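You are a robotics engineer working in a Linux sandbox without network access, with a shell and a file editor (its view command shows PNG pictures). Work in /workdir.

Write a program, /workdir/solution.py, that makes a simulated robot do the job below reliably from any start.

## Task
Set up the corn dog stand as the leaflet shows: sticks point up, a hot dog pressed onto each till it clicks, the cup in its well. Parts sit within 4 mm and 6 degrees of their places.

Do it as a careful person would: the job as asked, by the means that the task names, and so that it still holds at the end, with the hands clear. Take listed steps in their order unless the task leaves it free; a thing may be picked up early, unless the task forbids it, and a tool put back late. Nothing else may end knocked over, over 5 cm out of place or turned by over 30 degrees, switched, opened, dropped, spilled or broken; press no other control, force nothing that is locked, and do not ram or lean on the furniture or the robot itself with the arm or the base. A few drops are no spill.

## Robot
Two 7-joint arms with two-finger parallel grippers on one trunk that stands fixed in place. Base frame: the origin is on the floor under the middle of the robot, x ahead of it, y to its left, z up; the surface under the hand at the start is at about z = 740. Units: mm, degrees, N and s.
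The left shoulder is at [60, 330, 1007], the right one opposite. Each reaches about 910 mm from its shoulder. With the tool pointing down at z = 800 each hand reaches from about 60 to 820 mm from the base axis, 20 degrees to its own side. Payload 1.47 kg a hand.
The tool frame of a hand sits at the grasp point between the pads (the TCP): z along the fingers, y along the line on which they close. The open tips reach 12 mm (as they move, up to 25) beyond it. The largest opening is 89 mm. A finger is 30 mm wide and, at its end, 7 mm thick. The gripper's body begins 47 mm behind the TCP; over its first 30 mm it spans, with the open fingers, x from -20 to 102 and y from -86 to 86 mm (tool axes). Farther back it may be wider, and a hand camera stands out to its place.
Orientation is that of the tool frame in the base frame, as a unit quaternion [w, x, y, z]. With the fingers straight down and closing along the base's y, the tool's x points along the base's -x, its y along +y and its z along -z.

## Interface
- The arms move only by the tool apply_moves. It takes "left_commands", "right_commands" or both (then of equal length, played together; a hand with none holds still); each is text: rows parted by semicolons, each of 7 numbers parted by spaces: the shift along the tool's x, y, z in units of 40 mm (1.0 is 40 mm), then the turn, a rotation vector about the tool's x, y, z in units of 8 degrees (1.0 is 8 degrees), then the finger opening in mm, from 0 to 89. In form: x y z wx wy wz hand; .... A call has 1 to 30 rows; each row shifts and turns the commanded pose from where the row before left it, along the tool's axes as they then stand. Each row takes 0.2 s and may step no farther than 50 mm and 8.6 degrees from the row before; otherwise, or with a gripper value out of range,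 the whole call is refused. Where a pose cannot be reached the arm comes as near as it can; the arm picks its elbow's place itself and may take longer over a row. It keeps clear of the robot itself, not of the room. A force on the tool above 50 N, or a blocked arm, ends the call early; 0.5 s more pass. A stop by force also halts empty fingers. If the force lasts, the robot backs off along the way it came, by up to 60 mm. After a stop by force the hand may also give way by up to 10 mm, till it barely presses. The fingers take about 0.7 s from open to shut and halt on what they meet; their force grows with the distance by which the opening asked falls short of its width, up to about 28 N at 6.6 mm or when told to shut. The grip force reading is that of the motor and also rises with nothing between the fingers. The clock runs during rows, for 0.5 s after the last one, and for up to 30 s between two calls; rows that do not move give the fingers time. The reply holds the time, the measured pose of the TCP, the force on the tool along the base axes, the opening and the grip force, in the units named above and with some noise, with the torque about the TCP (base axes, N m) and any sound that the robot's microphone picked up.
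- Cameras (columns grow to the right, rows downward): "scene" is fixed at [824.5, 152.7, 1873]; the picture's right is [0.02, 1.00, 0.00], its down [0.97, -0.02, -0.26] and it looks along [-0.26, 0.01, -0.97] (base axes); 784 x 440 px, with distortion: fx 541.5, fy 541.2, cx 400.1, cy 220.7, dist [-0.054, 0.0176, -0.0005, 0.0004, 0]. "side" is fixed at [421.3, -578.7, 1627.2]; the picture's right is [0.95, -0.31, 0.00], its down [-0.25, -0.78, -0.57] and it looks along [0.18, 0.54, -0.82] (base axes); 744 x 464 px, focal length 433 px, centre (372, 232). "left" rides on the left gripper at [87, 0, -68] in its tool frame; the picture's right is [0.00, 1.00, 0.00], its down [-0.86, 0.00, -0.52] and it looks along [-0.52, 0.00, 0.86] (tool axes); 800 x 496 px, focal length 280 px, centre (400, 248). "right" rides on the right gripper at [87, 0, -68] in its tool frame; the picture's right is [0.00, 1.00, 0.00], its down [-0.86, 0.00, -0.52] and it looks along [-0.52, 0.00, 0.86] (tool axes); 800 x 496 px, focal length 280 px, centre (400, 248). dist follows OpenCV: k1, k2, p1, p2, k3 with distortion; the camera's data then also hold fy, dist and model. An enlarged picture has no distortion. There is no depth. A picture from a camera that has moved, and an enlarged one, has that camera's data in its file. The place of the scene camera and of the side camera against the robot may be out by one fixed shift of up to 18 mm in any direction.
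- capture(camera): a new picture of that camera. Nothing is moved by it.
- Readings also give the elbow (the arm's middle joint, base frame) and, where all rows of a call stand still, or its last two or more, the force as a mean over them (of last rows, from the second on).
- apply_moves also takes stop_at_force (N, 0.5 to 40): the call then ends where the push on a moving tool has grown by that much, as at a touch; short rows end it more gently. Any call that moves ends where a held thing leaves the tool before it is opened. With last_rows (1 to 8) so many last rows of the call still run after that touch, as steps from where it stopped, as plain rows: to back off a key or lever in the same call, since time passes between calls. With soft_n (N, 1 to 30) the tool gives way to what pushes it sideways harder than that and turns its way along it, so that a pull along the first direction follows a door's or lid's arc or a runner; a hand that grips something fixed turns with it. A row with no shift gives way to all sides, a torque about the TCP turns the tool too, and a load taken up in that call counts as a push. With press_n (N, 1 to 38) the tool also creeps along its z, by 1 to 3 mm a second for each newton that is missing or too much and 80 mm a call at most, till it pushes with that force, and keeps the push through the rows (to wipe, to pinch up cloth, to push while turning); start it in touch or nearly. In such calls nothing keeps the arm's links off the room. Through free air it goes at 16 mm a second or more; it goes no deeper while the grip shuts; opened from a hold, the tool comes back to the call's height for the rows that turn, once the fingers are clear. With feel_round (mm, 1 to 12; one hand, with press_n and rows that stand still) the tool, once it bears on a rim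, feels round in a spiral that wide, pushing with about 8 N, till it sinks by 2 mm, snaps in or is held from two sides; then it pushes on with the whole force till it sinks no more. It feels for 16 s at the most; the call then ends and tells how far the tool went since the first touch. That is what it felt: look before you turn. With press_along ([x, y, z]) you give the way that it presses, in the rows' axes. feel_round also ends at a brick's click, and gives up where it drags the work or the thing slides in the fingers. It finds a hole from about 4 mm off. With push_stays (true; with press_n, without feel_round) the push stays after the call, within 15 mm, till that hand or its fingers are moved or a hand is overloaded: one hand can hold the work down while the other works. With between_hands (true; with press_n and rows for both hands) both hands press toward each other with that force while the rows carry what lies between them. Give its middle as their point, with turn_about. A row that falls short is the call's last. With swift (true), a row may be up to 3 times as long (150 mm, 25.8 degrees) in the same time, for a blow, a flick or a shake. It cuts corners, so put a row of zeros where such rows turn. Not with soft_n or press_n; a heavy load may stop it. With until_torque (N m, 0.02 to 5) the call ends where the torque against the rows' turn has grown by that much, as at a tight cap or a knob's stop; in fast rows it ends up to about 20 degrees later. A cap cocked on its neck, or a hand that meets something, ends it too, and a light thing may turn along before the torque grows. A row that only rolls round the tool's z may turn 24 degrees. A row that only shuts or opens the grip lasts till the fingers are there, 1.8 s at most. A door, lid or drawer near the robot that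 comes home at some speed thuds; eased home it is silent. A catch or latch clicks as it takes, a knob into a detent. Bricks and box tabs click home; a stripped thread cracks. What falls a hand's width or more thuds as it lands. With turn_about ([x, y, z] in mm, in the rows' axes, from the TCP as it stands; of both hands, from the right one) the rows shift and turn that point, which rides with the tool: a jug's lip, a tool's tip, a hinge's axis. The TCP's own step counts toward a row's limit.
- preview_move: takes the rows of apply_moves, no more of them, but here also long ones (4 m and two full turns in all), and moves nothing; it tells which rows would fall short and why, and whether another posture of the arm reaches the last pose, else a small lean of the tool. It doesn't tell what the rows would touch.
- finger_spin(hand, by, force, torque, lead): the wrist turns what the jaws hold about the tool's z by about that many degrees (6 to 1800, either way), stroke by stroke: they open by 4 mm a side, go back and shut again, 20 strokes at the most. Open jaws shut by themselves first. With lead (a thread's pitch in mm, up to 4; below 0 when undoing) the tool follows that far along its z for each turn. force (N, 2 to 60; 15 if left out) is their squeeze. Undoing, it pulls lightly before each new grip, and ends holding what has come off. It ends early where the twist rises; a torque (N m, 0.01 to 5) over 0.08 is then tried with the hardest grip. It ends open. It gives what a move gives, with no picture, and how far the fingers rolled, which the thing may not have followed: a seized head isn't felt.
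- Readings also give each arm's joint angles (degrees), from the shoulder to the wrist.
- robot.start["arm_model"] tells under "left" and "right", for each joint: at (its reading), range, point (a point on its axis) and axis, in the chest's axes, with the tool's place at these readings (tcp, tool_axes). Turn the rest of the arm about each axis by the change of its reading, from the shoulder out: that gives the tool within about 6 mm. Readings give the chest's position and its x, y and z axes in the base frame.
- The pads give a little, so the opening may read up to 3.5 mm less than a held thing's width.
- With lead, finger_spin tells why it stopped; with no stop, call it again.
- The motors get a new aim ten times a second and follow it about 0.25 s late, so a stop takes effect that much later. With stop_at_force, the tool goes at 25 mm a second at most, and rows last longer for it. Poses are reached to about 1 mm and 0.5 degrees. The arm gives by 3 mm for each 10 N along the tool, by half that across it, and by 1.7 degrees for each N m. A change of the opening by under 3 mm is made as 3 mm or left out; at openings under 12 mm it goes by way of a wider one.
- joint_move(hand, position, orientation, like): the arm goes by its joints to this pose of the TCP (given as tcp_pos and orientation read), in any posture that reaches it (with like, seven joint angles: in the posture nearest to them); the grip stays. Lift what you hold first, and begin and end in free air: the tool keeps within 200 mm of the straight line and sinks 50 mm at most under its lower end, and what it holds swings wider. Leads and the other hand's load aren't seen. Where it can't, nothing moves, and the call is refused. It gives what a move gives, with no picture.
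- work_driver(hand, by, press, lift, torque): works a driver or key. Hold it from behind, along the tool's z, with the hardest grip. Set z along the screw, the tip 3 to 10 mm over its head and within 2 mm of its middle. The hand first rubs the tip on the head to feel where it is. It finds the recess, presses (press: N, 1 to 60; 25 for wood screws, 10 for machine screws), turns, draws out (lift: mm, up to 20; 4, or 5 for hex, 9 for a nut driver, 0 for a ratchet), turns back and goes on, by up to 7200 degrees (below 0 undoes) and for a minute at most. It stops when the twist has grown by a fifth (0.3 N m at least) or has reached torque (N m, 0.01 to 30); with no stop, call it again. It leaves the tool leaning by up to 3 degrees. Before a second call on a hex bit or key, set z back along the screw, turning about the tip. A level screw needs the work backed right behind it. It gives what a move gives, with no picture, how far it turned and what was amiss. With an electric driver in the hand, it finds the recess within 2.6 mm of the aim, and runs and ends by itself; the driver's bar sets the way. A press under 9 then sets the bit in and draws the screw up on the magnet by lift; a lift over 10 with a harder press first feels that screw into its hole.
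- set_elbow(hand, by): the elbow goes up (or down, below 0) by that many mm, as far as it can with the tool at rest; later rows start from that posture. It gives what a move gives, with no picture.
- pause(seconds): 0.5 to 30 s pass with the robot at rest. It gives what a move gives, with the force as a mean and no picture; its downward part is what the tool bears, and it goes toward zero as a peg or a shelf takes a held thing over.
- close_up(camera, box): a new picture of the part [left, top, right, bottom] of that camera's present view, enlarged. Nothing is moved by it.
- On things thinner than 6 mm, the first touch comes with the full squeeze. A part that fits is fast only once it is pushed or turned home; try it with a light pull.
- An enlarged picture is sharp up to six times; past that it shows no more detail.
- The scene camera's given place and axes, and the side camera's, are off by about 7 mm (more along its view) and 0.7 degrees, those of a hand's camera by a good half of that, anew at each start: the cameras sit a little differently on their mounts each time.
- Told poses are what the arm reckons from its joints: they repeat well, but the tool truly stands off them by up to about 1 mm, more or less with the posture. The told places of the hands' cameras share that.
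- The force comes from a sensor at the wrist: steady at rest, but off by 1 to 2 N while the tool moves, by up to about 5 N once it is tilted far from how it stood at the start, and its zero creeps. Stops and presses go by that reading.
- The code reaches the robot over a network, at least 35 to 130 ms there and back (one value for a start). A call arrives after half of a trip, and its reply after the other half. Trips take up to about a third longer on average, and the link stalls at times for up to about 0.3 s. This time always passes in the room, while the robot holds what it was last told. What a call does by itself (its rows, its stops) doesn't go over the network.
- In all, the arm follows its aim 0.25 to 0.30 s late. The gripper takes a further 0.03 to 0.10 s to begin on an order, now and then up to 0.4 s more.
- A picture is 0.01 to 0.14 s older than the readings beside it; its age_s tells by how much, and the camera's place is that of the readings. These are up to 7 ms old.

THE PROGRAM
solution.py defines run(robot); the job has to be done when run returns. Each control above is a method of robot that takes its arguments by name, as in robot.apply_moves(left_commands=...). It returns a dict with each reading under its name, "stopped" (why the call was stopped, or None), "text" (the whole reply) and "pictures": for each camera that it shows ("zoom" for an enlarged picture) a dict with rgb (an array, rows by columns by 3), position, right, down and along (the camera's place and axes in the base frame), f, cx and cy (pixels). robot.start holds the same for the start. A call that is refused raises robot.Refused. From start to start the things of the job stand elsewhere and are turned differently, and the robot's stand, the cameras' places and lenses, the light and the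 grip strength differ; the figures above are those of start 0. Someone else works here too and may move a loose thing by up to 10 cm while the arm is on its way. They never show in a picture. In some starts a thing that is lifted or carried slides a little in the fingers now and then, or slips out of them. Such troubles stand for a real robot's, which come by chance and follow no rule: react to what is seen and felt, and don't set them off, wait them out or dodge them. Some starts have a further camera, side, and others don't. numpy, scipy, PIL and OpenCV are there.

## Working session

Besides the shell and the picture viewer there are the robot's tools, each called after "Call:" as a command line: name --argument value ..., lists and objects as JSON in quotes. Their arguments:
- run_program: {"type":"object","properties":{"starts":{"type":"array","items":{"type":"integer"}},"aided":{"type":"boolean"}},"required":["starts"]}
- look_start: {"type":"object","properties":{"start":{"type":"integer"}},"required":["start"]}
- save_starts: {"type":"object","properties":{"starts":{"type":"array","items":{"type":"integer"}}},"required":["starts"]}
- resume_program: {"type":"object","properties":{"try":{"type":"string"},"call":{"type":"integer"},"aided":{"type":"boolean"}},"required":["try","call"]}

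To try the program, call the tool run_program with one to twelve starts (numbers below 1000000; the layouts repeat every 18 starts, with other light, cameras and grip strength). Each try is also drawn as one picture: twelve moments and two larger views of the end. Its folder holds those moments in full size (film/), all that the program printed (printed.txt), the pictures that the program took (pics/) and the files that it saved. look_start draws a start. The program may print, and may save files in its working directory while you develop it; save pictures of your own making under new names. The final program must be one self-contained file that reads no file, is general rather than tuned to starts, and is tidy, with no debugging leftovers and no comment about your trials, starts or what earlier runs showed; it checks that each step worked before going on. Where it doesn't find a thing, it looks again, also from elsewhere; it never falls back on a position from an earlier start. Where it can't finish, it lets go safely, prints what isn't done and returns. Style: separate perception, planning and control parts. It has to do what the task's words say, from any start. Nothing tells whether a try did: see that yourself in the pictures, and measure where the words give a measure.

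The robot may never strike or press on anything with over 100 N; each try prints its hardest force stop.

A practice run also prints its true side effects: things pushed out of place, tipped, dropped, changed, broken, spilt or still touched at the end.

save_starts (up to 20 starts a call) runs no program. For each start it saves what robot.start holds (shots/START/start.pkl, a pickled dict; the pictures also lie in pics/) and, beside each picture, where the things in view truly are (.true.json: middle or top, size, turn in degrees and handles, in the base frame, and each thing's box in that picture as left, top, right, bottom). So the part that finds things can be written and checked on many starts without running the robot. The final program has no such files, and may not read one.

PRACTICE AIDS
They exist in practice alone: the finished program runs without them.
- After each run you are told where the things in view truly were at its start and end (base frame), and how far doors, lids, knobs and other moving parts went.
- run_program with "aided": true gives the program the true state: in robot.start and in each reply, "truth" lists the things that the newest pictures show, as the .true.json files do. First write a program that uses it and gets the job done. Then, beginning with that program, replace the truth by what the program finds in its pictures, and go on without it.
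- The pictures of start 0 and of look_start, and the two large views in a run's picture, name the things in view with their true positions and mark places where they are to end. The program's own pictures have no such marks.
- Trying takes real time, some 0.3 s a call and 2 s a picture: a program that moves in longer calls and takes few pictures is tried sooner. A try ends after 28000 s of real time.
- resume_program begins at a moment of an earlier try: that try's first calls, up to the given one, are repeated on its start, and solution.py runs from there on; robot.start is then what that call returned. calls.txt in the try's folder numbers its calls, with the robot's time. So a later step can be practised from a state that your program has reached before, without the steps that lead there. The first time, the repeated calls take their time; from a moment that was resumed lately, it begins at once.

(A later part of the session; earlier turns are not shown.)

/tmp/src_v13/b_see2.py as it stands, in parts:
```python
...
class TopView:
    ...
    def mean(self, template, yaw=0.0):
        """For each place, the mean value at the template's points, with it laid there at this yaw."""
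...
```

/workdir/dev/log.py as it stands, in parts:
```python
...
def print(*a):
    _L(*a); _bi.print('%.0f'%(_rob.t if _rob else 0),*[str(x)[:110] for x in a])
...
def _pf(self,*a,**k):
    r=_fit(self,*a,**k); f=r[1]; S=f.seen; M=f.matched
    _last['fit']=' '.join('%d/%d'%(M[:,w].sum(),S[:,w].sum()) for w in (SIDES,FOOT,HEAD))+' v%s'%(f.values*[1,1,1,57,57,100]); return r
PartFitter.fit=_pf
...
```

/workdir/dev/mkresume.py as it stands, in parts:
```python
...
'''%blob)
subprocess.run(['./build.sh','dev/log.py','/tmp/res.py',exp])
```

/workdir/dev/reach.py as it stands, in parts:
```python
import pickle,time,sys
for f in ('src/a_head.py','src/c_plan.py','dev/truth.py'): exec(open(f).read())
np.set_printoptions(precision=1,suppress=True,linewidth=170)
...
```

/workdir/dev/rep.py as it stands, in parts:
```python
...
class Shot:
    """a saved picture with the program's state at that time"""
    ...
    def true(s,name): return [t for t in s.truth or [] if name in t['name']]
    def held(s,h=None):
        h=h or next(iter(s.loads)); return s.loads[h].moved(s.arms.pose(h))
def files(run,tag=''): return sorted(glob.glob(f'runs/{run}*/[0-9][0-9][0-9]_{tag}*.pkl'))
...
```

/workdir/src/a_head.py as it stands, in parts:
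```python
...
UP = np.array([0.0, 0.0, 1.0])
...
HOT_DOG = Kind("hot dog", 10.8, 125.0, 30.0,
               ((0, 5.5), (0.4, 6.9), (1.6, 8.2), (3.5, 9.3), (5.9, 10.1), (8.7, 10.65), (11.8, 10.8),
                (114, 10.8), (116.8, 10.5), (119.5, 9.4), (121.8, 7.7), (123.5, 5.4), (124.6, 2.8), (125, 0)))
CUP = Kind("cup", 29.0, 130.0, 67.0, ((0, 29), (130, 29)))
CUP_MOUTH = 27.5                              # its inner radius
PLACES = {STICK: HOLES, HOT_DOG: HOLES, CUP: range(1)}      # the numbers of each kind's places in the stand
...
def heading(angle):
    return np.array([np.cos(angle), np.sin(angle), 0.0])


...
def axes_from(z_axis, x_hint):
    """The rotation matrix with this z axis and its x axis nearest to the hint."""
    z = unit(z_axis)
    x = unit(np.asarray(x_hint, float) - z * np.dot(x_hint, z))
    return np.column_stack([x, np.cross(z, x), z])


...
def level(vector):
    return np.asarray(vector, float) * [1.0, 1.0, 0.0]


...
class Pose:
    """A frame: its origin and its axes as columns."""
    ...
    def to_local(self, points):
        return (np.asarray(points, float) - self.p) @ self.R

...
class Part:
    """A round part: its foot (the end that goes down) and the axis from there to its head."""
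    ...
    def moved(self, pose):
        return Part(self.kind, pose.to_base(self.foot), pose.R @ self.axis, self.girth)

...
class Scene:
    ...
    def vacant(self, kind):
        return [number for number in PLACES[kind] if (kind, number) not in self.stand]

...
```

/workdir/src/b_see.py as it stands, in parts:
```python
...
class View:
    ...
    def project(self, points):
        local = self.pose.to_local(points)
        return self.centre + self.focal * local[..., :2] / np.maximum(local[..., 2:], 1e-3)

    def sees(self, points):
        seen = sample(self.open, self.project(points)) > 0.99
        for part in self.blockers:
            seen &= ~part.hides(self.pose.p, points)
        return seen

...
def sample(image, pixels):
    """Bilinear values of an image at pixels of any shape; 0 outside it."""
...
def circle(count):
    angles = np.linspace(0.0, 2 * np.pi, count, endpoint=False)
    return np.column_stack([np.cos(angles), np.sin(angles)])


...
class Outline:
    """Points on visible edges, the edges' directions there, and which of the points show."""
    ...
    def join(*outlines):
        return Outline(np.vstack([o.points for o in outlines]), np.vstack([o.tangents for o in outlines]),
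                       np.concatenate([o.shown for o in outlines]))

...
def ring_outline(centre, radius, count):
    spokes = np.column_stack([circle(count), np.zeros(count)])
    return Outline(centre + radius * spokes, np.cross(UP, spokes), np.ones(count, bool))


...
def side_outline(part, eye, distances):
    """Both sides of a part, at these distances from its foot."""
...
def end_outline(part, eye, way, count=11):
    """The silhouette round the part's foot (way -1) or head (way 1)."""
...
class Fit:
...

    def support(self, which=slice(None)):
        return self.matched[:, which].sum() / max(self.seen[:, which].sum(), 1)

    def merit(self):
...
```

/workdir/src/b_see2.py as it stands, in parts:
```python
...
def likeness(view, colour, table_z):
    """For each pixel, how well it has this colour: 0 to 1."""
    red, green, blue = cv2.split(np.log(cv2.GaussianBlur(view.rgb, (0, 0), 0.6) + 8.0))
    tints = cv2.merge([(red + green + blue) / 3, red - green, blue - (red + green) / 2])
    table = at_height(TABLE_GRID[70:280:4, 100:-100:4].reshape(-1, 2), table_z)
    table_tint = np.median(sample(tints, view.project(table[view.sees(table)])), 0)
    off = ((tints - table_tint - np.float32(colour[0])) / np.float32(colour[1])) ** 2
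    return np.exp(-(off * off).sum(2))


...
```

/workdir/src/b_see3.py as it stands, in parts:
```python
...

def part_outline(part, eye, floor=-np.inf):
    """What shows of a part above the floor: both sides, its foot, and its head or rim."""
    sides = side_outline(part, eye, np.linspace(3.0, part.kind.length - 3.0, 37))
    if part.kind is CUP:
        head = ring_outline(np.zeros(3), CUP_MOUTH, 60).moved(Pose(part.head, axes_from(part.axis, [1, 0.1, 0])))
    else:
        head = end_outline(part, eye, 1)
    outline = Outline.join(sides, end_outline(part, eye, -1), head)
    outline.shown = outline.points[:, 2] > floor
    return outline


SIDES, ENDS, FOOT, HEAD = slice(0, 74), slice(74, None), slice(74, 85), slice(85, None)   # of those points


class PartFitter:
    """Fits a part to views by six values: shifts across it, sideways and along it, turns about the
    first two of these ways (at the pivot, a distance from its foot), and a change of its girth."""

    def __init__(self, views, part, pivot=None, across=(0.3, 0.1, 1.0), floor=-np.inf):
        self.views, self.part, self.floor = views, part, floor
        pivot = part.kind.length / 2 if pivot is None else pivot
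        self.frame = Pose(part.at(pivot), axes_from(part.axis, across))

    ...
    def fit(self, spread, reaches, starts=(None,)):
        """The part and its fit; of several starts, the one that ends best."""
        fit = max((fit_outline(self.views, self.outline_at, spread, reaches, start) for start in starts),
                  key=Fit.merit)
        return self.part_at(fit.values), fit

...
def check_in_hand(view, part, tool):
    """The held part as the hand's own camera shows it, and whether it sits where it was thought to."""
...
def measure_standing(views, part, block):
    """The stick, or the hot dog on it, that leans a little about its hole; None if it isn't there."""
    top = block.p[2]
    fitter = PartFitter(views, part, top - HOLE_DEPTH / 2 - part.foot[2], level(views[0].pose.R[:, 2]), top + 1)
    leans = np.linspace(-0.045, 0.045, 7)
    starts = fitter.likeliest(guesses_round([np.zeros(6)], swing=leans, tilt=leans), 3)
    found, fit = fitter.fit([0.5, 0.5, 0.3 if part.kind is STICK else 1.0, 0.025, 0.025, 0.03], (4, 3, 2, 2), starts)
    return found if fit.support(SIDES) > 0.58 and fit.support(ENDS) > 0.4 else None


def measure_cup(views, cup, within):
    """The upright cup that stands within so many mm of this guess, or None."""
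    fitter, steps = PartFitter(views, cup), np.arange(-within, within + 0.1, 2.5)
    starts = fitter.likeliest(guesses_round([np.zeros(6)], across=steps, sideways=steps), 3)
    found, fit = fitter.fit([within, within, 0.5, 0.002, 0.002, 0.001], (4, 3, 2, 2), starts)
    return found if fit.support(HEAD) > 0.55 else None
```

View /tmp/m.png

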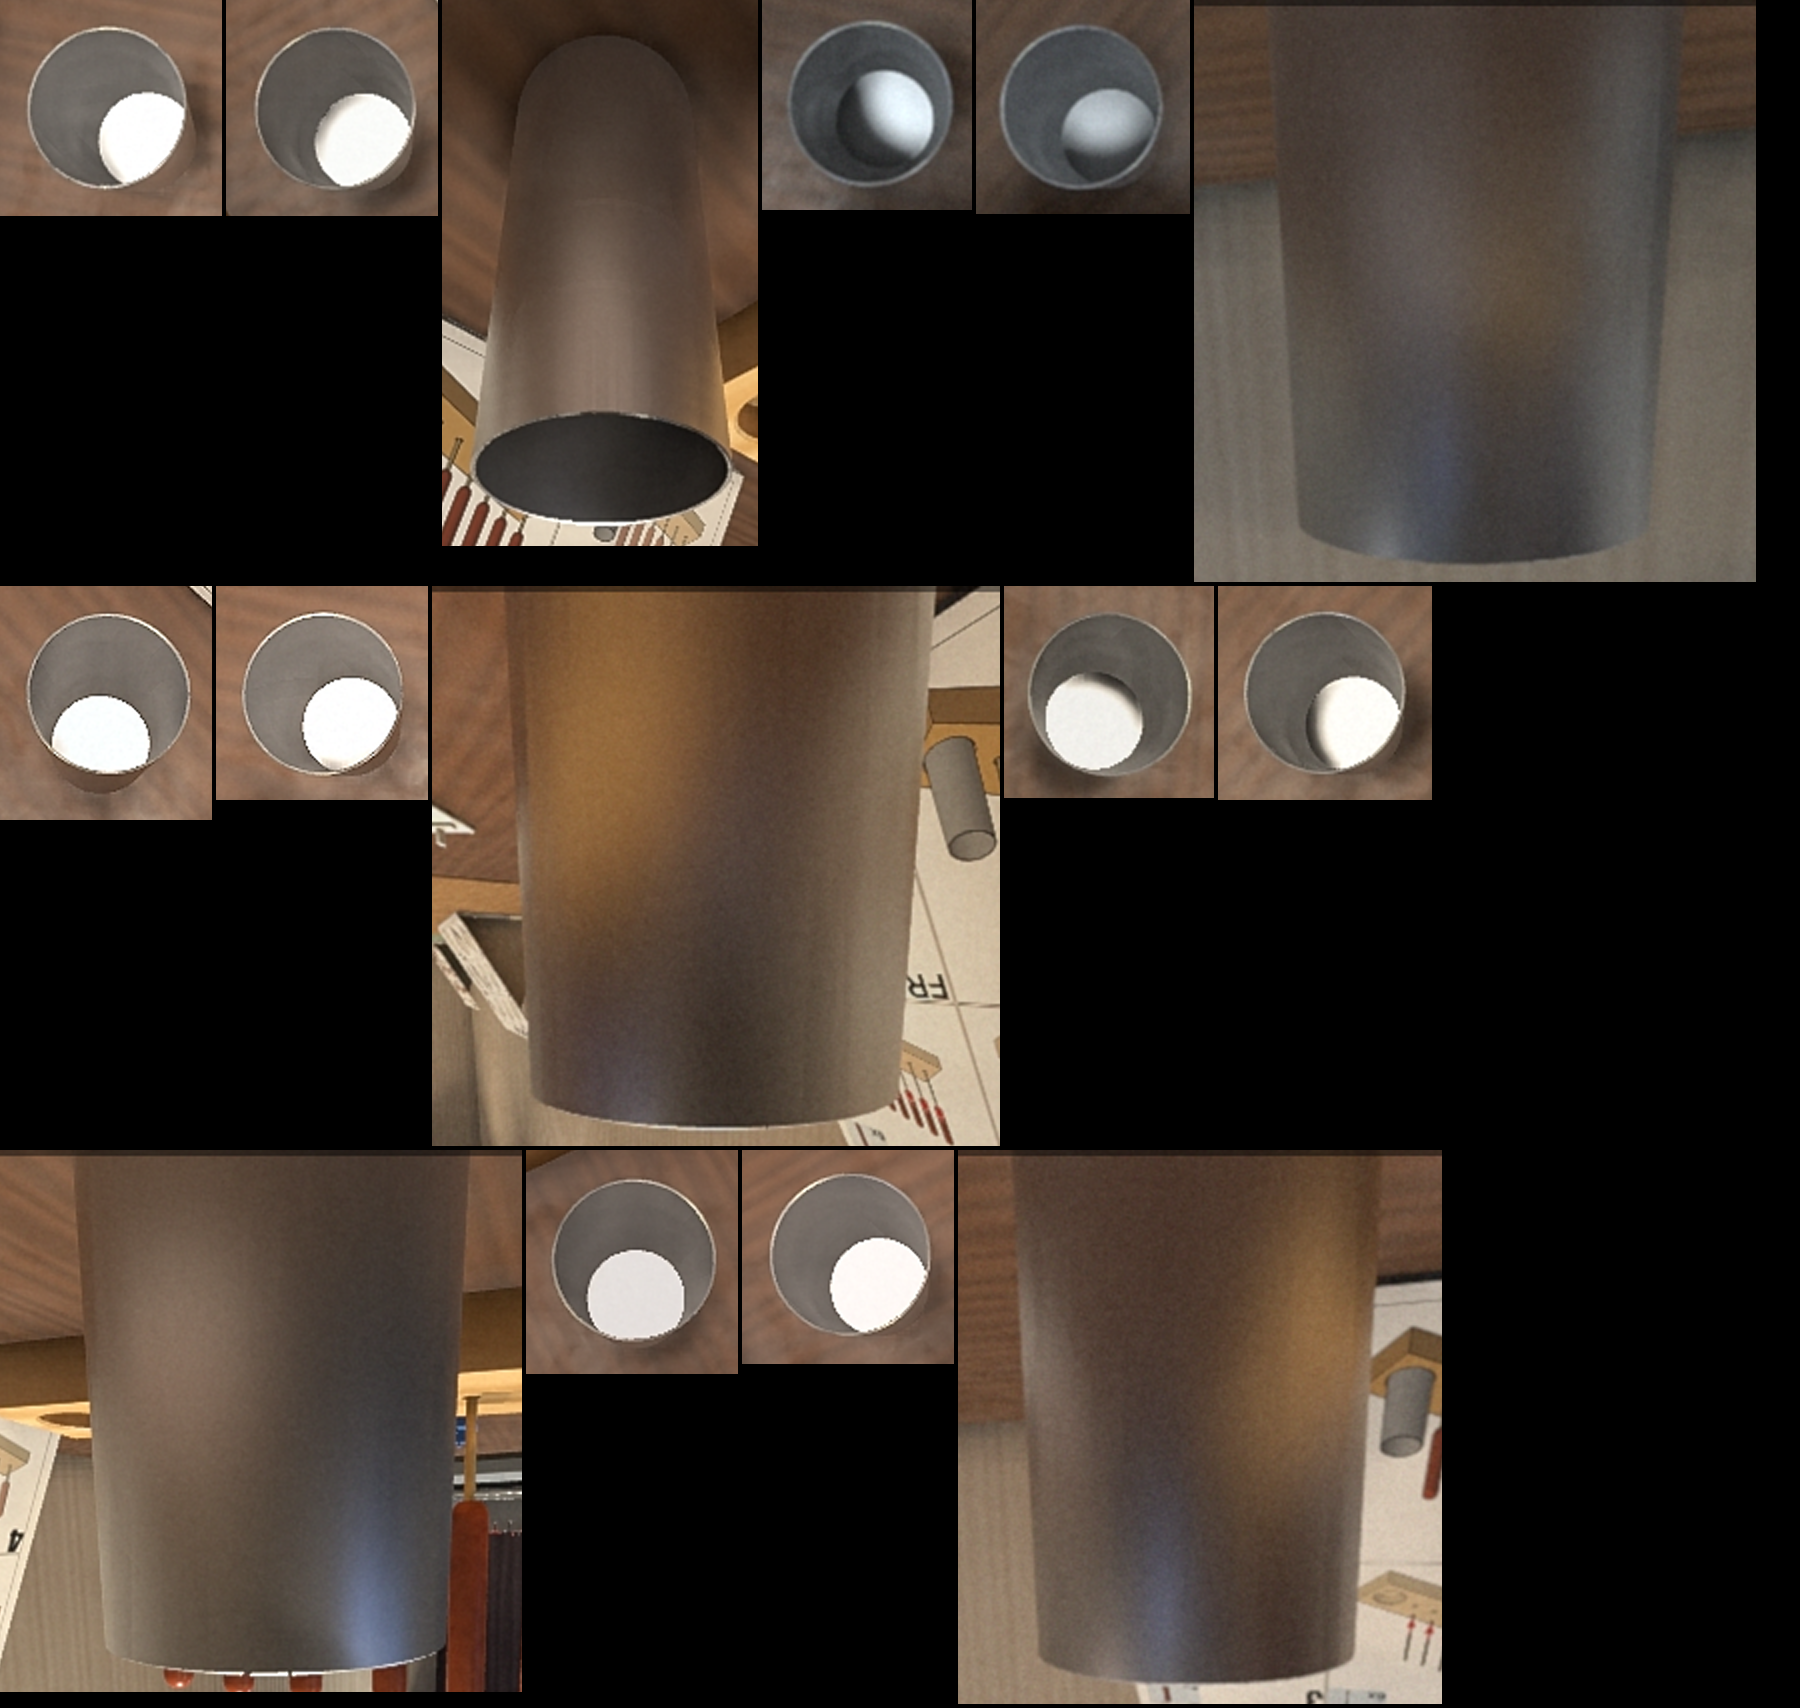

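```bash
cd /workdir && cat > /tmp/a.py <<'E'
exec(open('/workdir/dev/rep.py').read())
np.set_printoptions(precision=2)
from scipy.optimize import minimize
rs=np.arange(25,32.1,.25)
for f in files('015','examine_cup')[::3]:
    s=Shot('',f); t=s.true('cup')
    if not t: continue
    c=np.array(t[0]['centre'],float)+65*UP; V=s.view; sp=np.column_stack([circle(90),np.zeros(90)])
    g=V.rgb.mean(2)
    def prof(d): return sample(g,V.project(c+[d[0],d[1],0]+rs[None,:,None]*sp[:,None]))
    def sc(d):
        P=np.median(prof(d),0); return -(P[8:-8]-.5*(P[2:-14]+P[14:-2])).max()
    d=min(itertools.product(np.arange(-2,2.1,.25),repeat=2),key=sc); P=np.median(prof(d),0); G=np.gradient(P)
    print(f[9:16],np.array(d),'peak',rs[P.argmax()],'in',rs[G.argmax()],'out',rs[G.argmin()],P[::2].astype(int))
E
python /tmp/a.py
```

```text
start18 [-0.25  0.  ] peak 28.5 in 27.75 out 29.25 [ 88  88  87  85  85  94 120 133 121 105 100 101 101 101 101]
start18 [0.5 0.5] peak 28.5 in 28.0 out 29.0 [ 92  92  94  92  90  98 120 143 126 110 101 101 102 103 103]
start21 [-0.25 -0.25] peak 28.25 in 27.75 out 28.75 [ 88  89  89  87  86  96 126 131 100  80  80  82  82  83  83]
start21 [-0.5  0. ] peak 28.0 in 27.5 out 28.75 [ 99  99  98  97  97 121 152 138 107  85  87  89  89  89  90]
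start22 [-0.5  -0.25] peak 28.5 in 28.0 out 29.0 [103 103 102 100  97 115 144 166 135 108 102 104 105 104 104]
start22 [-0.75 -0.25] peak 28.25 in 27.75 out 29.0 [ 89  88  86  85  87 103 131 138 118 103  98  99 100 100 100]
start22 [-0.5  -0.75] peak 28.5 in 27.75 out 28.75 [ 93  92  90  89  86 100 128 147 124 107 102 103 103 104 104]
start22 [-1.  0.] peak 28.25 in 28.0 out 29.0 [103 103 101  99  96 111 148 164 139 118 113 116 116 117 117]
start22 [-0.5  0. ] peak 28.5 in 27.75 out 28.75 [ 90  90  89  89  89 102 135 149 121 104  99 100 101 100 100]
start22 [-0.25 -0.25] peak 28.5 in 28.0 out 29.0 [ 90  89  88  87  85  95 126 152 127 107 100 101 102 102 101]
start22 [-0.5  -0.25] peak 28.5 in 27.75 out 28.75 [ 97  96  95  92  92 107 143 164 134 112 106 108 108 109 108]
start22 [-1.25 -0.75] peak 28.5 in 27.75 out 29.0 [ 88  87  86  83  82  94 124 138 116  98  94  96  96  96  96]
start25 [-0.25 -0.75] peak 28.5 in 27.75 out 29.0 [ 98  97  96  95  90  98 129 144 118  92  91  92  93  92  93]
start25 [ 0.25 -0.75] peak 28.5 in 28.0 out 29.0 [104 104 104 103 100 108 133 151 121  97  96  97  98  97  97]
start26 [-0.5   0.25] peak 28.25 in 27.75 out 28.75 [157 157 156 153 151 163 203 213 170 148 149 151 151 151 149]
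start27 [-0.5   0.75] peak 28.5 in 27.75 out 29.0 [106 105 105 104 101 111 143 156 141 123 117 120 120 121 122]
start27 [-0.25  0.5 ] peak 28.5 in 27.75 out 29.0 [104 104 104 102 101 116 147 155 134 117 114 117 118 118 117]
start29 [-0.5  0. ] peak 28.5 in 28.0 out 29.0 [ 91  91  90  88  87  93 124 143 117  92  84  84  86  87  86]
start29 [-0.75  0.  ] peak 28.5 in 28.0 out 29.0 [ 99  99  98  96  96 101 119 131 112  95  91  92  93  92  92]
start29 [-0.5  0.5] peak 28.5 in 28.0 out 29.0 [ 90  90  89  87  87 100 117 129 106  86  81  82  83  83  83]
start31 [0.5  0.25] peak 28.5 in 27.75 out 29.0 [ 78  78  78  77  79  89 102 108  96  81  70  67  67  67  68]
start31 [1.   0.75] peak 28.5 in 27.75 out 29.25 [ 74  74  75  74  75  84  99 106  95  77  66  64  63  63  65]
start32 [-2. -2.] peak 25.0 in 25.0 out 25.0 [0 0 0 0 0 0 0 0 0 0 0 0 0 0 0]
start32 [-2. -2.] peak 25.0 in 25.0 out 25.0 [0 0 0 0 0 0 0 0 0 0 0 0 0 0 0]
start32 [-0.75  0.  ] peak 28.5 in 28.0 out 29.0 [ 70  70  69  71  79  94 109 123 105  84  69  64  64  65  65]
start32 [-2. -2.] peak 25.0 in 25.0 out 25.0 [0 0 0 0 0 0 0 0 0 0 0 0 0 0 0]
start32 [-0.75 -0.25] peak 28.5 in 27.75 out 29.5 [ 73  72  72  72  81  96 117 128 116  90  70  67  67  67  68]
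start33 [0.25 0.  ] peak 28.25 in 27.75 out 29.0 [115 114 113 109 109 128 162 158 127 108 103 105 105 106 106]
start33 [0.75 0.  ] peak 28.25 in 27.75 out 28.5 [114 113 113 112 111 120 158 153 126 106 106 107 108 108 108]
start34 [-0.25 -0.5 ] peak 28.5 in 28.0 out 29.0 [ 82  82  81  79  78  87 108 124 100  79  71  71  72  72  72]
start34 [0. 0.] peak 28.5 in 27.75 out 29.0 [ 57  57  57  56  57  68  96 104  88  70  66  67  68  69  69]
start35 [ 0.25 -0.5 ] peak 28.5 in 28.0 out 29.0 [ 94  93  91  91  87  85 124 159 127  90  85  90  92  92  92]
start35 [0.   0.25] peak 28.5 in 28.0 out 29.0 [ 98  97  97  96  93  89 114 143 120  86  82  86  87  88  88]
```

```bash
cd /workdir && sed -n 252,275p runs/015_start31/log.txt | cut -c1-170; cat /tmp/off.py; grep -n "measure_lying None" runs/015*/log.txt | cut -c1-120 | awk -F: '{print $1}' | uniq -c; grep -h -B3 "isn't where it was" runs/015*/log.txt | grep "measure_lying\|measure_block" | cut -c1-120
```

```text
  139  229.1 fingers<let_go         l [567.  120.4 846.9] F [0.1 0.1 0.4] w 19.9 0.1  
  140  230.7 let_go<lower_in        l [588.1 168.2 864.9] F [0.  0.  0.9] w 19.9 0.0  
  141        PIC 041_confirm left
        . measure_standing stick mid [558.7 107.  822.1] ax [-1.  0. 57.] g0.98 err [1.7 1.  1.1] tilt 2 56/57 0/0 11/11 v[ 0.   0.2 -0.   1.   0.4 -1.9] 
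== CHOOSE stick left [664.9 316.3 760.8] direct True cost 0.4 lean 40 foot [65.1  0.  74.7] (0.4s)
  142  232.8 J take<fetch           l [587.4 240.  846.5] F [-0.4  0.  -0.3] w 19.9 0.1  
  143  234.3 J take<fetch           l [664.5 294.1 835.7] F [-0.6  0.4  0.3] w 19.9 0.1  
  144        PIC 042_take left
        . measure_lying stick mid [660.  313.2 760.3] ax [ -1. -57.  -0.] g0.98 err [ 0.  -0.8 -0.7] tilt 90 74/74 11/11 11/11 v[-0.5  4.8  3.1 -0.3  0.   0.7] 
Setback: the stick isn't where it was.
  145  236.6 J park<overviews       l [ 340.4  620.7 1071.9] F [0.4 0.2 0.4] w 19.9 0.1  
  146        PIC 043_overviews scene
        . find_leaflet [748. 108. 740.] 6.0  
        . find_block [530.7   0.8 776. ] -104.9  
        . find_tray [554. 318. 740.] 0.0  
        . find_tray [ 492. -282.  740.] 177.0  
  147  239.9 J rods_on_tray<examine_rods l [536.  236.5 882.2] F [-0.1  0.   0. ] w 19.9 0.1  
  148  241.5 fingers<rods_on_tray   l [536.5 236.6 882.2] F [-0.2  0.1  0.2] w 88.8 0.1  
  149        PIC 044_rods_on_tray left
        . find_tray [556. 318. 740.] 0.0  
        . measure_tray [552.9 314.5 740. ] -0.2  
        . measure_lying stick mid [660.5 315.3 760.9] ax [ 0. 57.  0.] g0.98 err [ 0.5  1.3 -0.1] tilt 90 61/74 0/11 11/11 v[-0.1 -1.6 -0.2 -0.3  0.  -1.9] 
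        . foot_evidence -2.67 69/74 11/11 11/11 v[-0.1 -0.1  1.1 -0.   0.  -2.1] 
        . measure_lying stick mid [660.6 314.2 760.8] ax [ -0. -57.  -0.] g0.96 err [ 0.6  0.2 -0.2] tilt 90 69/74 11/11 11/11 v[-0.1 -0.1  1.1 -0.   0.  -2.1] 
exec(open('/workdir/dev/rep.py').read())
import re
run=sys.argv[1]
F=files(run); 
log=open(glob.glob(f'runs/{run}*/log.txt')[0]).read().split('\n'); T={}; t=0
for l in log:
    m=re.match(r'\s+\d+\s+(\d+\.\d) ',l)
    if m: t=float(m.group(1))
    m=re.search(r'PIC (\S+)',l)
    if m: T[m.group(1)]=t
B=[Shot(run,f).scene.block for f in F if 'rods_on_tray' in f][1]
for f in F:
    d=pickle.load(open(f,'rb')); H=[t for t in d['truth'] or [] if t['name']=='hot dog' and 893<t['centre'][2]<898]
    if not H: continue
    o=['     -     ']*6
    for t in H:
        l=B.to_local(t['centre']); n=int(np.abs(l[0]-HOLE_OFFSETS).argmin()); o[n]='%5.1f %5.1f'%(l[0]-HOLE_OFFSETS[n],l[1])
    name=os.path.basename(f)[:-4]; print('%-18s %4.0f'%(name[:18],T[name]),'|'.join(o))
      2 runs/015_start18/log.txt
      4 runs/015_start26/log.txt
      1 runs/015_start32/log.txt
        . measure_lying stick mid [660.  313.2 760.3] ax [ -1. -57.  -0.] g0.98 err [ 0.  -0.8 -0.7] tilt 90 74/74 11/11
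```

```bash
cd /workdir && grep -n "measure_tray\|CHOOSE stick" runs/015_start31/log.txt | cut -c1-120; sed -n 1,400p runs/015_start31/log.txt | grep "measure_lying stick" | cut -c1-100 | sed -n 1,30p; grep -n "take<fetch" runs/015_start31/log.txt | sed -n 1,30p | cut -c1-120
```

```text
27:        . measure_tray [ 488.8 -283.5  740. ] 177.3  
80:        . measure_tray [556.3 316.8 740. ] -0.1  
111:== CHOOSE stick left [448.2 316.8 761.1] direct True cost 0.3 lean 40 foot [65.1  0.  74.7] (0.5s)
133:== CHOOSE stick left [491.5 316.7 761. ] direct True cost 0.4 lean 40 foot [65.1  0.  74.7] (0.4s)
171:== CHOOSE stick left [534.9 316.7 760.9] direct True cost 0.3 lean 40 foot [65.1  0.  74.7] (0.4s)
209:== CHOOSE stick left [578.2 316.5 760.9] direct True cost 0.3 lean 40 foot [65.1  0.  74.7] (0.5s)
232:== CHOOSE stick left [621.3 316.6 761. ] direct True cost 0.3 lean 40 foot [65.1  0.  74.7] (0.4s)
256:== CHOOSE stick left [664.9 316.3 760.8] direct True cost 0.4 lean 40 foot [65.1  0.  74.7] (0.4s)
272:        . measure_tray [552.9 314.5 740. ] -0.2  
276:== CHOOSE stick left [660.6 314.2 760.8] direct True cost 0.3 lean 40 foot [65.1  0.  74.7] (0.4s)
        . measure_lying stick mid [578.3 317.5 760.8] ax [ 0. 57.  0.] g0.98 err [ 2.3  1.5 -0.2] ti
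        . measure_lying stick mid [578.2 316.5 760.9] ax [ -0. -57.   0.] g0.96 err [ 2.2  0.5 -0.1]
        . measure_lying stick mid [534.9 317.6 760.7] ax [ 0. 57.  0.] g0.98 err [ 1.9  1.6 -0.3] ti
        . measure_lying stick mid [534.9 316.7 760.9] ax [ -0. -57.   0.] g0.96 err [ 1.9  0.7 -0.1]
        . measure_lying stick mid [621.4 317.4 760.8] ax [ 0. 57.  0.] g0.99 err [ 2.4  2.4 -0.2] ti
        . measure_lying stick mid [621.3 316.6 761. ] ax [ -0. -57.   0.] g0.99 err [ 2.3  1.6 -0. ]
        . measure_lying stick mid [491.4 317.7 760.8] ax [ 0. 57.  0.] g0.97 err [ 1.4  0.7 -0.2] ti
        . measure_lying stick mid [491.5 316.7 761. ] ax [ -0. -57.   0.] g0.95 err [ 1.5 -0.3  0. ]
        . measure_lying stick mid [664.9 317.3 760.8] ax [ 0. 57.  0.] g0.98 err [ 2.9  2.3 -0.2] ti
        . measure_lying stick mid [664.9 316.3 760.8] ax [ -0. -57.  -0.] g0.97 err [ 2.9  1.3 -0.2]
        . measure_lying stick mid [448.2 317.8 761. ] ax [-0. 57. -0.] g0.99 err [1.2 0.8 0. ] tilt 
        . measure_lying stick mid [448.2 316.8 761.1] ax [ -0. -57.   0.] g0.98 err [ 1.2 -0.2  0.1]
        . measure_lying stick mid [447.2 316.  761. ] ax [ -0. -57.   0.] g0.98 err [ 0.2 -1.   0. ]
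        . measure_lying stick mid [489.4 315.7 760.8] ax [ -0. -57.   0.] g0.95 err [ 0.4 -1.3 -0.2]
        . measure_lying stick mid [531.6 313.8 760.6] ax [ -0. -57.   0.] g0.97 err [-0.4 -2.2 -0.4]
        . measure_lying stick mid [574.2 313.6 760.9] ax [ -0. -57.   0.] g0.97 err [ 0.2 -2.4 -0.1]
        . measure_lying stick mid [617.6 313.9 761. ] ax [ -0. -57.   0.] g0.98 err [ 0.6 -1.1  0. ]
        . measure_lying stick mid [660.  313.2 760.3] ax [ -1. -57.  -0.] g0.98 err [ 0.  -0.8 -0.7]
        . measure_lying stick mid [660.5 315.3 760.9] ax [ 0. 57.  0.] g0.98 err [ 0.5  1.3 -0.1] ti
        . measure_lying stick mid [660.6 314.2 760.8] ax [ -0. -57.  -0.] g0.96 err [ 0.6  0.2 -0.2]
        . measure_lying stick mid [660.3 313.2 760.5] ax [ -0. -57.   0.] g0.97 err [ 0.3 -0.8 -0.5]
113:   41   86.3 J take<fetch           l [448.3 295.1 837.1] F [-0.1  0.1  0.3] w 19.6 0.0  
116:   43   88.0 take<fetch             l [447.4 292.  836. ] F [-0.5  0.3  0. ] w 19.6 0.0  
117:   44   91.1 take<fetch             l [446.9 293.  775.4] F [-0.2 -0.2  0. ] w 19.6 0.2  
121:   47   94.3 take<fetch             l [446.8 293.2 836.5] F [-0.4  0.   0.1] w 5.6 27.2  
134:   56  109.2 J take<fetch           l [448.7  31.  838.8] F [ 0.4 -0.4 -0.3] w 19.9 0.1  
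135:   57  110.8 J take<fetch           l [491.4 294.3 836.4] F [-0.4  0.1  0.1] w 19.9 0.0  
138:   59  111.8 take<fetch             l [489.8 292.7 836.6] F [-0.4  0.2  0.3] w 19.9 0.1  
139:   60  114.8 take<fetch             l [488.8 292.4 775.5] F [-0.3  0.   0.1] w 19.9 0.0  
143:   63  118.0 take<fetch             l [488.9 293.2 836.4] F [-0.3  0.1  0. ] w 5.6 27.0  
172:   82  148.6 J take<fetch           l [534.5 293.1 835.7] F [-0.2 -0.3  0. ] w 19.9 0.1  
175:   84  149.6 take<fetch             l [532.1 291.6 836.3] F [-0.1  0.2  0.5] w 19.9 0.1  
176:   85  152.6 take<fetch             l [531.  290.5 776.4] F [-0.2  0.2  0. ] w 19.9 0.1  
180:   88  155.7 take<fetch             l [531.6 291.7 835.8] F [-0.3  0.3  0.1] w 5.6 27.1  
210:  107  185.9 J take<fetch           l [578.4 293.2 836.1] F [0.  0.2 0.3] w 19.9 0.1  
213:  109  186.8 take<fetch             l [573.9 290.8 836.1] F [-0.1  0.3  0.4] w 19.9 0.2  
214:  110  189.8 take<fetch             l [574.4 290.8 776.3] F [-0.4  0.1  0.4] w 19.9 0.1  
218:  113  193.2 take<fetch             l [573.9 290.5 836.5] F [0.5 0.4 0. ] w 5.9 27.7  
233:  124  208.5 J take<fetch           l [557.9 211.3 848.5] F [-0.4  0.3  0.8] w 19.9 0.1  
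234:  125  210.0 J take<fetch           l [621.2 293.3 836.1] F [-0.1  0.6  0.2] w 19.9 0.0  
237:  127  210.9 take<fetch             l [618.2 291.4 836.5] F [-0.3  0.2  0. ] w 19.9 0.1  
238:  128  213.9 take<fetch             l [617.1 290.5 776.1] F [-0.3  0.1  0.1] w 19.9 0.1  
242:  131  217.3 take<fetch             l [617.4 291.7 836.4] F [-0.5  0.1  0. ] w 5.6 27.3  
257:  142  232.8 J take<fetch           l [587.4 240.  846.5] F [-0.4  0.  -0.3] w 19.9 0.1  
258:  143  234.3 J take<fetch           l [664.5 294.1 835.7] F [-0.6  0.4  0.3] w 19.9 0.1  
278:  151  246.1 J take<fetch           l [660.9 291.9 836.1] F [-0.4  0.2  0.3] w 19.6 0.1  
281:  153  247.1 take<fetch             l [659.9 290.  835.7] F [-0.2  0.1  0.2] w 19.6 0.0  
282:  154  250.1 take<fetch             l [659.8 290.2 775.6] F [-0.3  0.2  0.3] w 19.6 0.1  
286:  157  253.0 take<fetch             l [660.2 290.8 835.2] F [-0.8  0.  -0.3] w 5.6 27.1  
303:  170  275.1 J take<fetch           r [ 568.9 -666.4 1002.2] F [ 0.  -0.6 -0.1] w 29.7 0.0  
304:  171  277.3 J take<fetch           r [ 382.2 -291.8  836.9] F [-0.4 -0.3  0. ] w 29.7 0.1  
```

```bash
cd /workdir && python - <<'E'
def sub(p,a,b,n=1):
    s=open(p).read(); assert s.count(a)>=1,(p,a); open(p,'w').write(s.replace(a,b) if n==0 else s.replace(a,b,n))
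def between(p,a,b,new):
    s=open(p).read(); i=s.index(a); j=s.index(b,i); open(p,'w').write(s[:i]+new+s[j:])
sub('src/a_head.py','CUP_MOUTH = 27.5 ','CUP_MOUTH = 28.0 ')
sub('src/b_see.py','''    def support(self, which=slice(None)):
        return self.matched[:, which].sum() / max(self.seen[:, which].sum(), 1)
''','''    def support(self, which=slice(None), unseen=0.0):
        """The share of these points that lie on an edge; the given value if hardly any can be seen."""
        count = self.seen[:, which].sum()
        return self.matched[:, which].sum() / count if count > 3 else unseen
''')
between('src/b_see3.py','def part_outline','class PartFitter','''def part_outline(part, eye, floor=-np.inf):
    """What shows of a part above the floor: both sides, its foot, its head, and a cup's mouth."""
    outline = Outline.join(side_outline(part, eye, np.linspace(3.0, part.kind.length - 3.0, 37)),
                           end_outline(part, eye, -1), end_outline(part, eye, 1))
    outline.shown = outline.points[:, 2] > floor
    if part.kind is not CUP:
        return outline
    rim = Pose(part.head, axes_from(part.axis, [0.3, 0.1, 1.0]))
    mouth = ring_outline(np.zeros(3), CUP_MOUTH, 60).moved(rim)
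    mouth.shown[:] = rim.to_local(eye)[2] > 15.0
    outline.shown &= np.linalg.norm(rim.to_local(eye)[:2]) > 2.0 * CUP.radius
    return Outline.join(outline, mouth)


SIDES, ENDS, MOUTH = slice(0, 74), slice(74, 96), slice(96, None)      # of those points


''')
sub('src/b_see3.py','''    return found if fit.support(SIDES) > 0.58 and fit.support(ENDS) > 0.4 else None''','''    return found if fit.support(SIDES) > 0.58 and fit.support(ENDS, unseen=1.0) > 0.4 else None''')
sub('src/b_see3.py','''    return found if fit.support(HEAD) > 0.55 else None''','''    return found if max(fit.support(MOUTH), fit.support(SIDES)) > 0.6 and fit.support() > 0.45 else None''')
sub('src/b_see2.py','''    table_tint = np.median(sample(tints, view.project(table[view.sees(table)])), 0)
''','''    table = table[view.sees(table)]
    table_tint = np.median(sample(tints, view.project(table)) if len(table) else tints.reshape(-1, 3), 0)
''')
sub('dev/log.py','(SIDES,FOOT,HEAD)','(SIDES,slice(74,85),slice(85,96),MOUTH)')
E
cat > /tmp/a.py <<'E'
exec(open('/workdir/dev/rep.py').read())
_f=PartFitter.fit
def pf(self,*a,**k):
    global L
    r=_f(self,*a,**k); f=r[1]; L=' '.join('%d/%d'%(f.matched[:,w].sum(),f.seen[:,w].sum()) for w in (SIDES,slice(74,85),slice(85,96),MOUTH)); return r
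PartFitter.fit=pf
rng=np.random.default_rng(0)
for r in sorted(glob.glob('runs/015*')):
    r=r[5:]
    fs=files(r,'examine_cup')[:2]+[f for f in files(r,'take')[12:] if Shot(r,f).scene.vacant(HOT_DOG)==[]][:2]
    for f in fs:
        s=Shot(r,f); t=s.true('cup')
        if not t: continue
        c=Part(CUP,np.array(t[0]['centre'],float)-65*UP,UP)
        if s.loads:
            h=s.held(); m,ok=check_in_hand(s.view,h,s.tool); print(f[9:30],'HAND',m.foot-c.foot,h.foot-c.foot,ok,L); continue
        g=Part(CUP,c.foot+level(rng.normal(0,2.5,3)),UP); m=measure_cup([s.view],g,5.0 if 'take' in f else 10.); l=L
        g2=Part(CUP,c.foot+heading(rng.uniform(0,7))*rng.uniform(25,100),UP); m2=measure_cup([s.view],g2,5.0)
        print(f[9:30],m and m.foot-c.foot,l,'| far',m2 and m2.foot-c.foot,L)
E
python /tmp/a.py
```

```text
start18/010_examine_c [-0.4 -0.4 -0.1] 0/0 0/0 0/0 49/60 | far None 13/74 2/11 2/11 13/60
start18/080_examine_c [-0.4  0.4  0. ] 0/0 0/0 0/0 52/60 | far None 32/74 1/11 0/11 11/60
start18/078_take.pkl [-0.4 -0.2  0.4] 37/40 0/0 4/11 0/0 | far None 9/58 0/0 5/11 0/0
start18/081_take.pkl [-0.2 -0.3  0.5] 39/39 0/0 6/11 0/0 | far None 19/53 0/0 4/11 0/0
start21/009_examine_c [-0.8 -1.1  0.1] 0/0 0/0 0/0 56/60 | far None 0/0 0/0 0/0 11/60
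start21/078_examine_c [-0.9  0.2  0.1] 0/0 0/0 0/0 54/60 | far None 30/74 4/11 1/11 11/60
start21/076_take.pkl [-0.  -0.6 -0.2] 38/40 0/0 8/11 0/0 | far [ 19.3 -55.9   0.4] 20/21 0/0 4/11 0/0
start21/079_take.pkl [ 0.3 -0.7 -0. ] 34/40 0/0 7/11 0/0 | far None 14/50 0/0 1/11 0/0
start22/009_examine_c [-0.8 -0.7 -0. ] 0/0 0/0 0/0 56/60 | far None 10/74 6/11 4/11 10/60
start22/083_examine_c [-1.4 -0.9 -0. ] 0/0 0/0 0/0 56/60 | far None 6/74 2/11 4/11 10/60
start22/081_take.pkl [0.5 0.4 0.2] 65/74 7/11 7/11 59/60 | far [42.2 23.8 -0. ] 48/74 1/11 5/11 22/60
start22/082_take.pkl HAND [-0.   0.2  2.3] [0.1 0.3 0.4] False 46/50 11/11 0/1 0/0
start25/009_examine_c [-0.2 -1.2 -0.2] 0/0 0/0 0/0 52/60 | far None 24/74 0/11 3/11 18/60
start25/076_examine_c [-0.2 -1.8  0.2] 0/0 0/0 0/0 57/60 | far None 0/0 0/0 0/0 18/60
start25/074_take.pkl [ 0.4 -0.6  0.6] 41/44 0/0 8/11 0/0 | far None 18/30 0/0 3/11 0/0
start25/077_take.pkl [ 0.4 -0.5  0.5] 40/43 0/0 8/11 0/0 | far None 8/60 0/0 6/11 0/0
start26/008_examine_c [-1.2  0.9  0.2] 0/0 0/0 0/0 57/60 | far None 26/74 3/11 2/11 19/60
start27/013_examine_c [ 0.2  0.6 -0.2] 55/74 11/11 4/11 57/60 | far None 25/74 1/11 2/11 12/60
start27/080_examine_c [-1.1  0.8  0. ] 0/0 0/0 0/0 59/60 | far None 9/74 2/11 5/11 20/60
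start27/078_take.pkl [1.  0.3 0.9] 68/74 8/11 5/11 56/60 | far None 15/74 5/11 3/11 9/60
start27/079_take.pkl HAND [ 0.9 -0.1  1.6] [ 0.7 -0.1  1.3] True 42/50 10/11 1/1 0/0
start29/010_examine_c [-0.5 -0.5 -0.2] 0/0 0/0 0/0 55/60 | far None 7/74 0/11 3/11 12/60
start29/077_examine_c [-1.7  0.1  0.3] 0/0 0/0 0/0 52/60 | far None 8/74 1/11 4/11 14/60
start29/075_take.pkl [-0.4 -0.3  0.4] 38/40 0/0 6/11 0/0 | far None 32/54 0/0 5/11 0/0
start29/078_take.pkl [-0.4 -0.3  0.5] 38/40 0/0 6/11 0/0 | far None 24/50 0/0 7/11 0/0
start31/009_examine_c [ 1.1 -1.   0.1] 0/0 0/0 0/0 47/60 | far None 0/0 0/0 0/0 16/60
start31/086_examine_c [-0.2 -0.4  0.1] 0/0 0/0 0/0 51/60 | far None 0/0 0/0 0/0 14/60
start31/084_take.pkl [0.6 0.2 0.4] 36/40 0/0 6/11 0/0 | far None 1/46 0/0 0/11 0/0
start31/087_take.pkl [ 0.8 -0.7  0.3] 36/40 0/0 7/11 0/0 | far None 0/0 0/0 0/0 0/0
start32/008_examine_c None 0/0 0/0 0/0 0/0 | far None 0/0 0/0 0/0 0/0
start32/010_examine_c None 0/0 0/0 0/0 0/0 | far None 0/0 0/0 0/0 0/0
start32/086_take.pkl [-0.7 -0.3 -0.6] 36/38 0/0 7/11 0/0 | far None 4/13 0/0 0/6 0/0
start32/091_take.pkl [-0.8 -0.4 -0.1] 36/38 0/0 4/11 0/0 | far None 1/28 0/0 1/11 0/0
start33/014_examine_c [-0.3 -0.5 -0.2] 0/0 0/0 0/0 55/60 | far None 23/74 2/11 7/11 14/60
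start33/127_examine_c [-0.5 -0.4 -0.2] 0/0 0/0 0/0 54/60 | far None 24/74 1/11 2/11 17/60
start33/125_take.pkl [0.  1.  0.2] 33/37 0/0 6/11 0/0 | far None 14/52 0/0 3/11 0/0
start33/128_take.pkl [-0.1  0.5  0.5] 36/38 0/0 8/11 0/0 | far None 3/13 0/0 2/5 0/0
start34/009_examine_c [-0.2 -0.8 -0.3] 0/0 0/0 0/0 54/60 | far None 29/74 4/11 1/11 13/60
start34/077_examine_c [-0.  -0.1 -0.2] 69/74 8/11 6/11 54/60 | far None 0/0 0/0 0/0 10/60
start34/075_take.pkl [-0.1 -0.7  0.3] 33/35 0/0 8/11 0/0 | far None 15/46 0/0 3/11 0/0
start34/078_take.pkl [ 0.6  1.9 -0. ] 23/34 0/0 3/11 0/0 | far None 4/7 0/0 1/5 0/0
start35/010_examine_c [ 1.5 -0.   0.1] 0/0 0/0 0/0 43/60 | far None 13/74 1/11 0/11 11/60
start35/077_examine_c [0.9 0.  0.2] 0/0 0/0 0/0 54/60 | far None 26/74 2/11 0/11 2/60
start35/075_take.pkl [ 0.4 -0.4  0.4] 38/40 0/0 6/10 0/0 | far [-75.9 -27.5  -0. ] 12/19 0/0 2/5 0/0
start35/078_take.pkl [ 0.3 -0.4  0.4] 36/40 0/0 6/10 0/0 | far [  7.7 -25.   -0.1] 23/31 0/0 4/7 0/0
```

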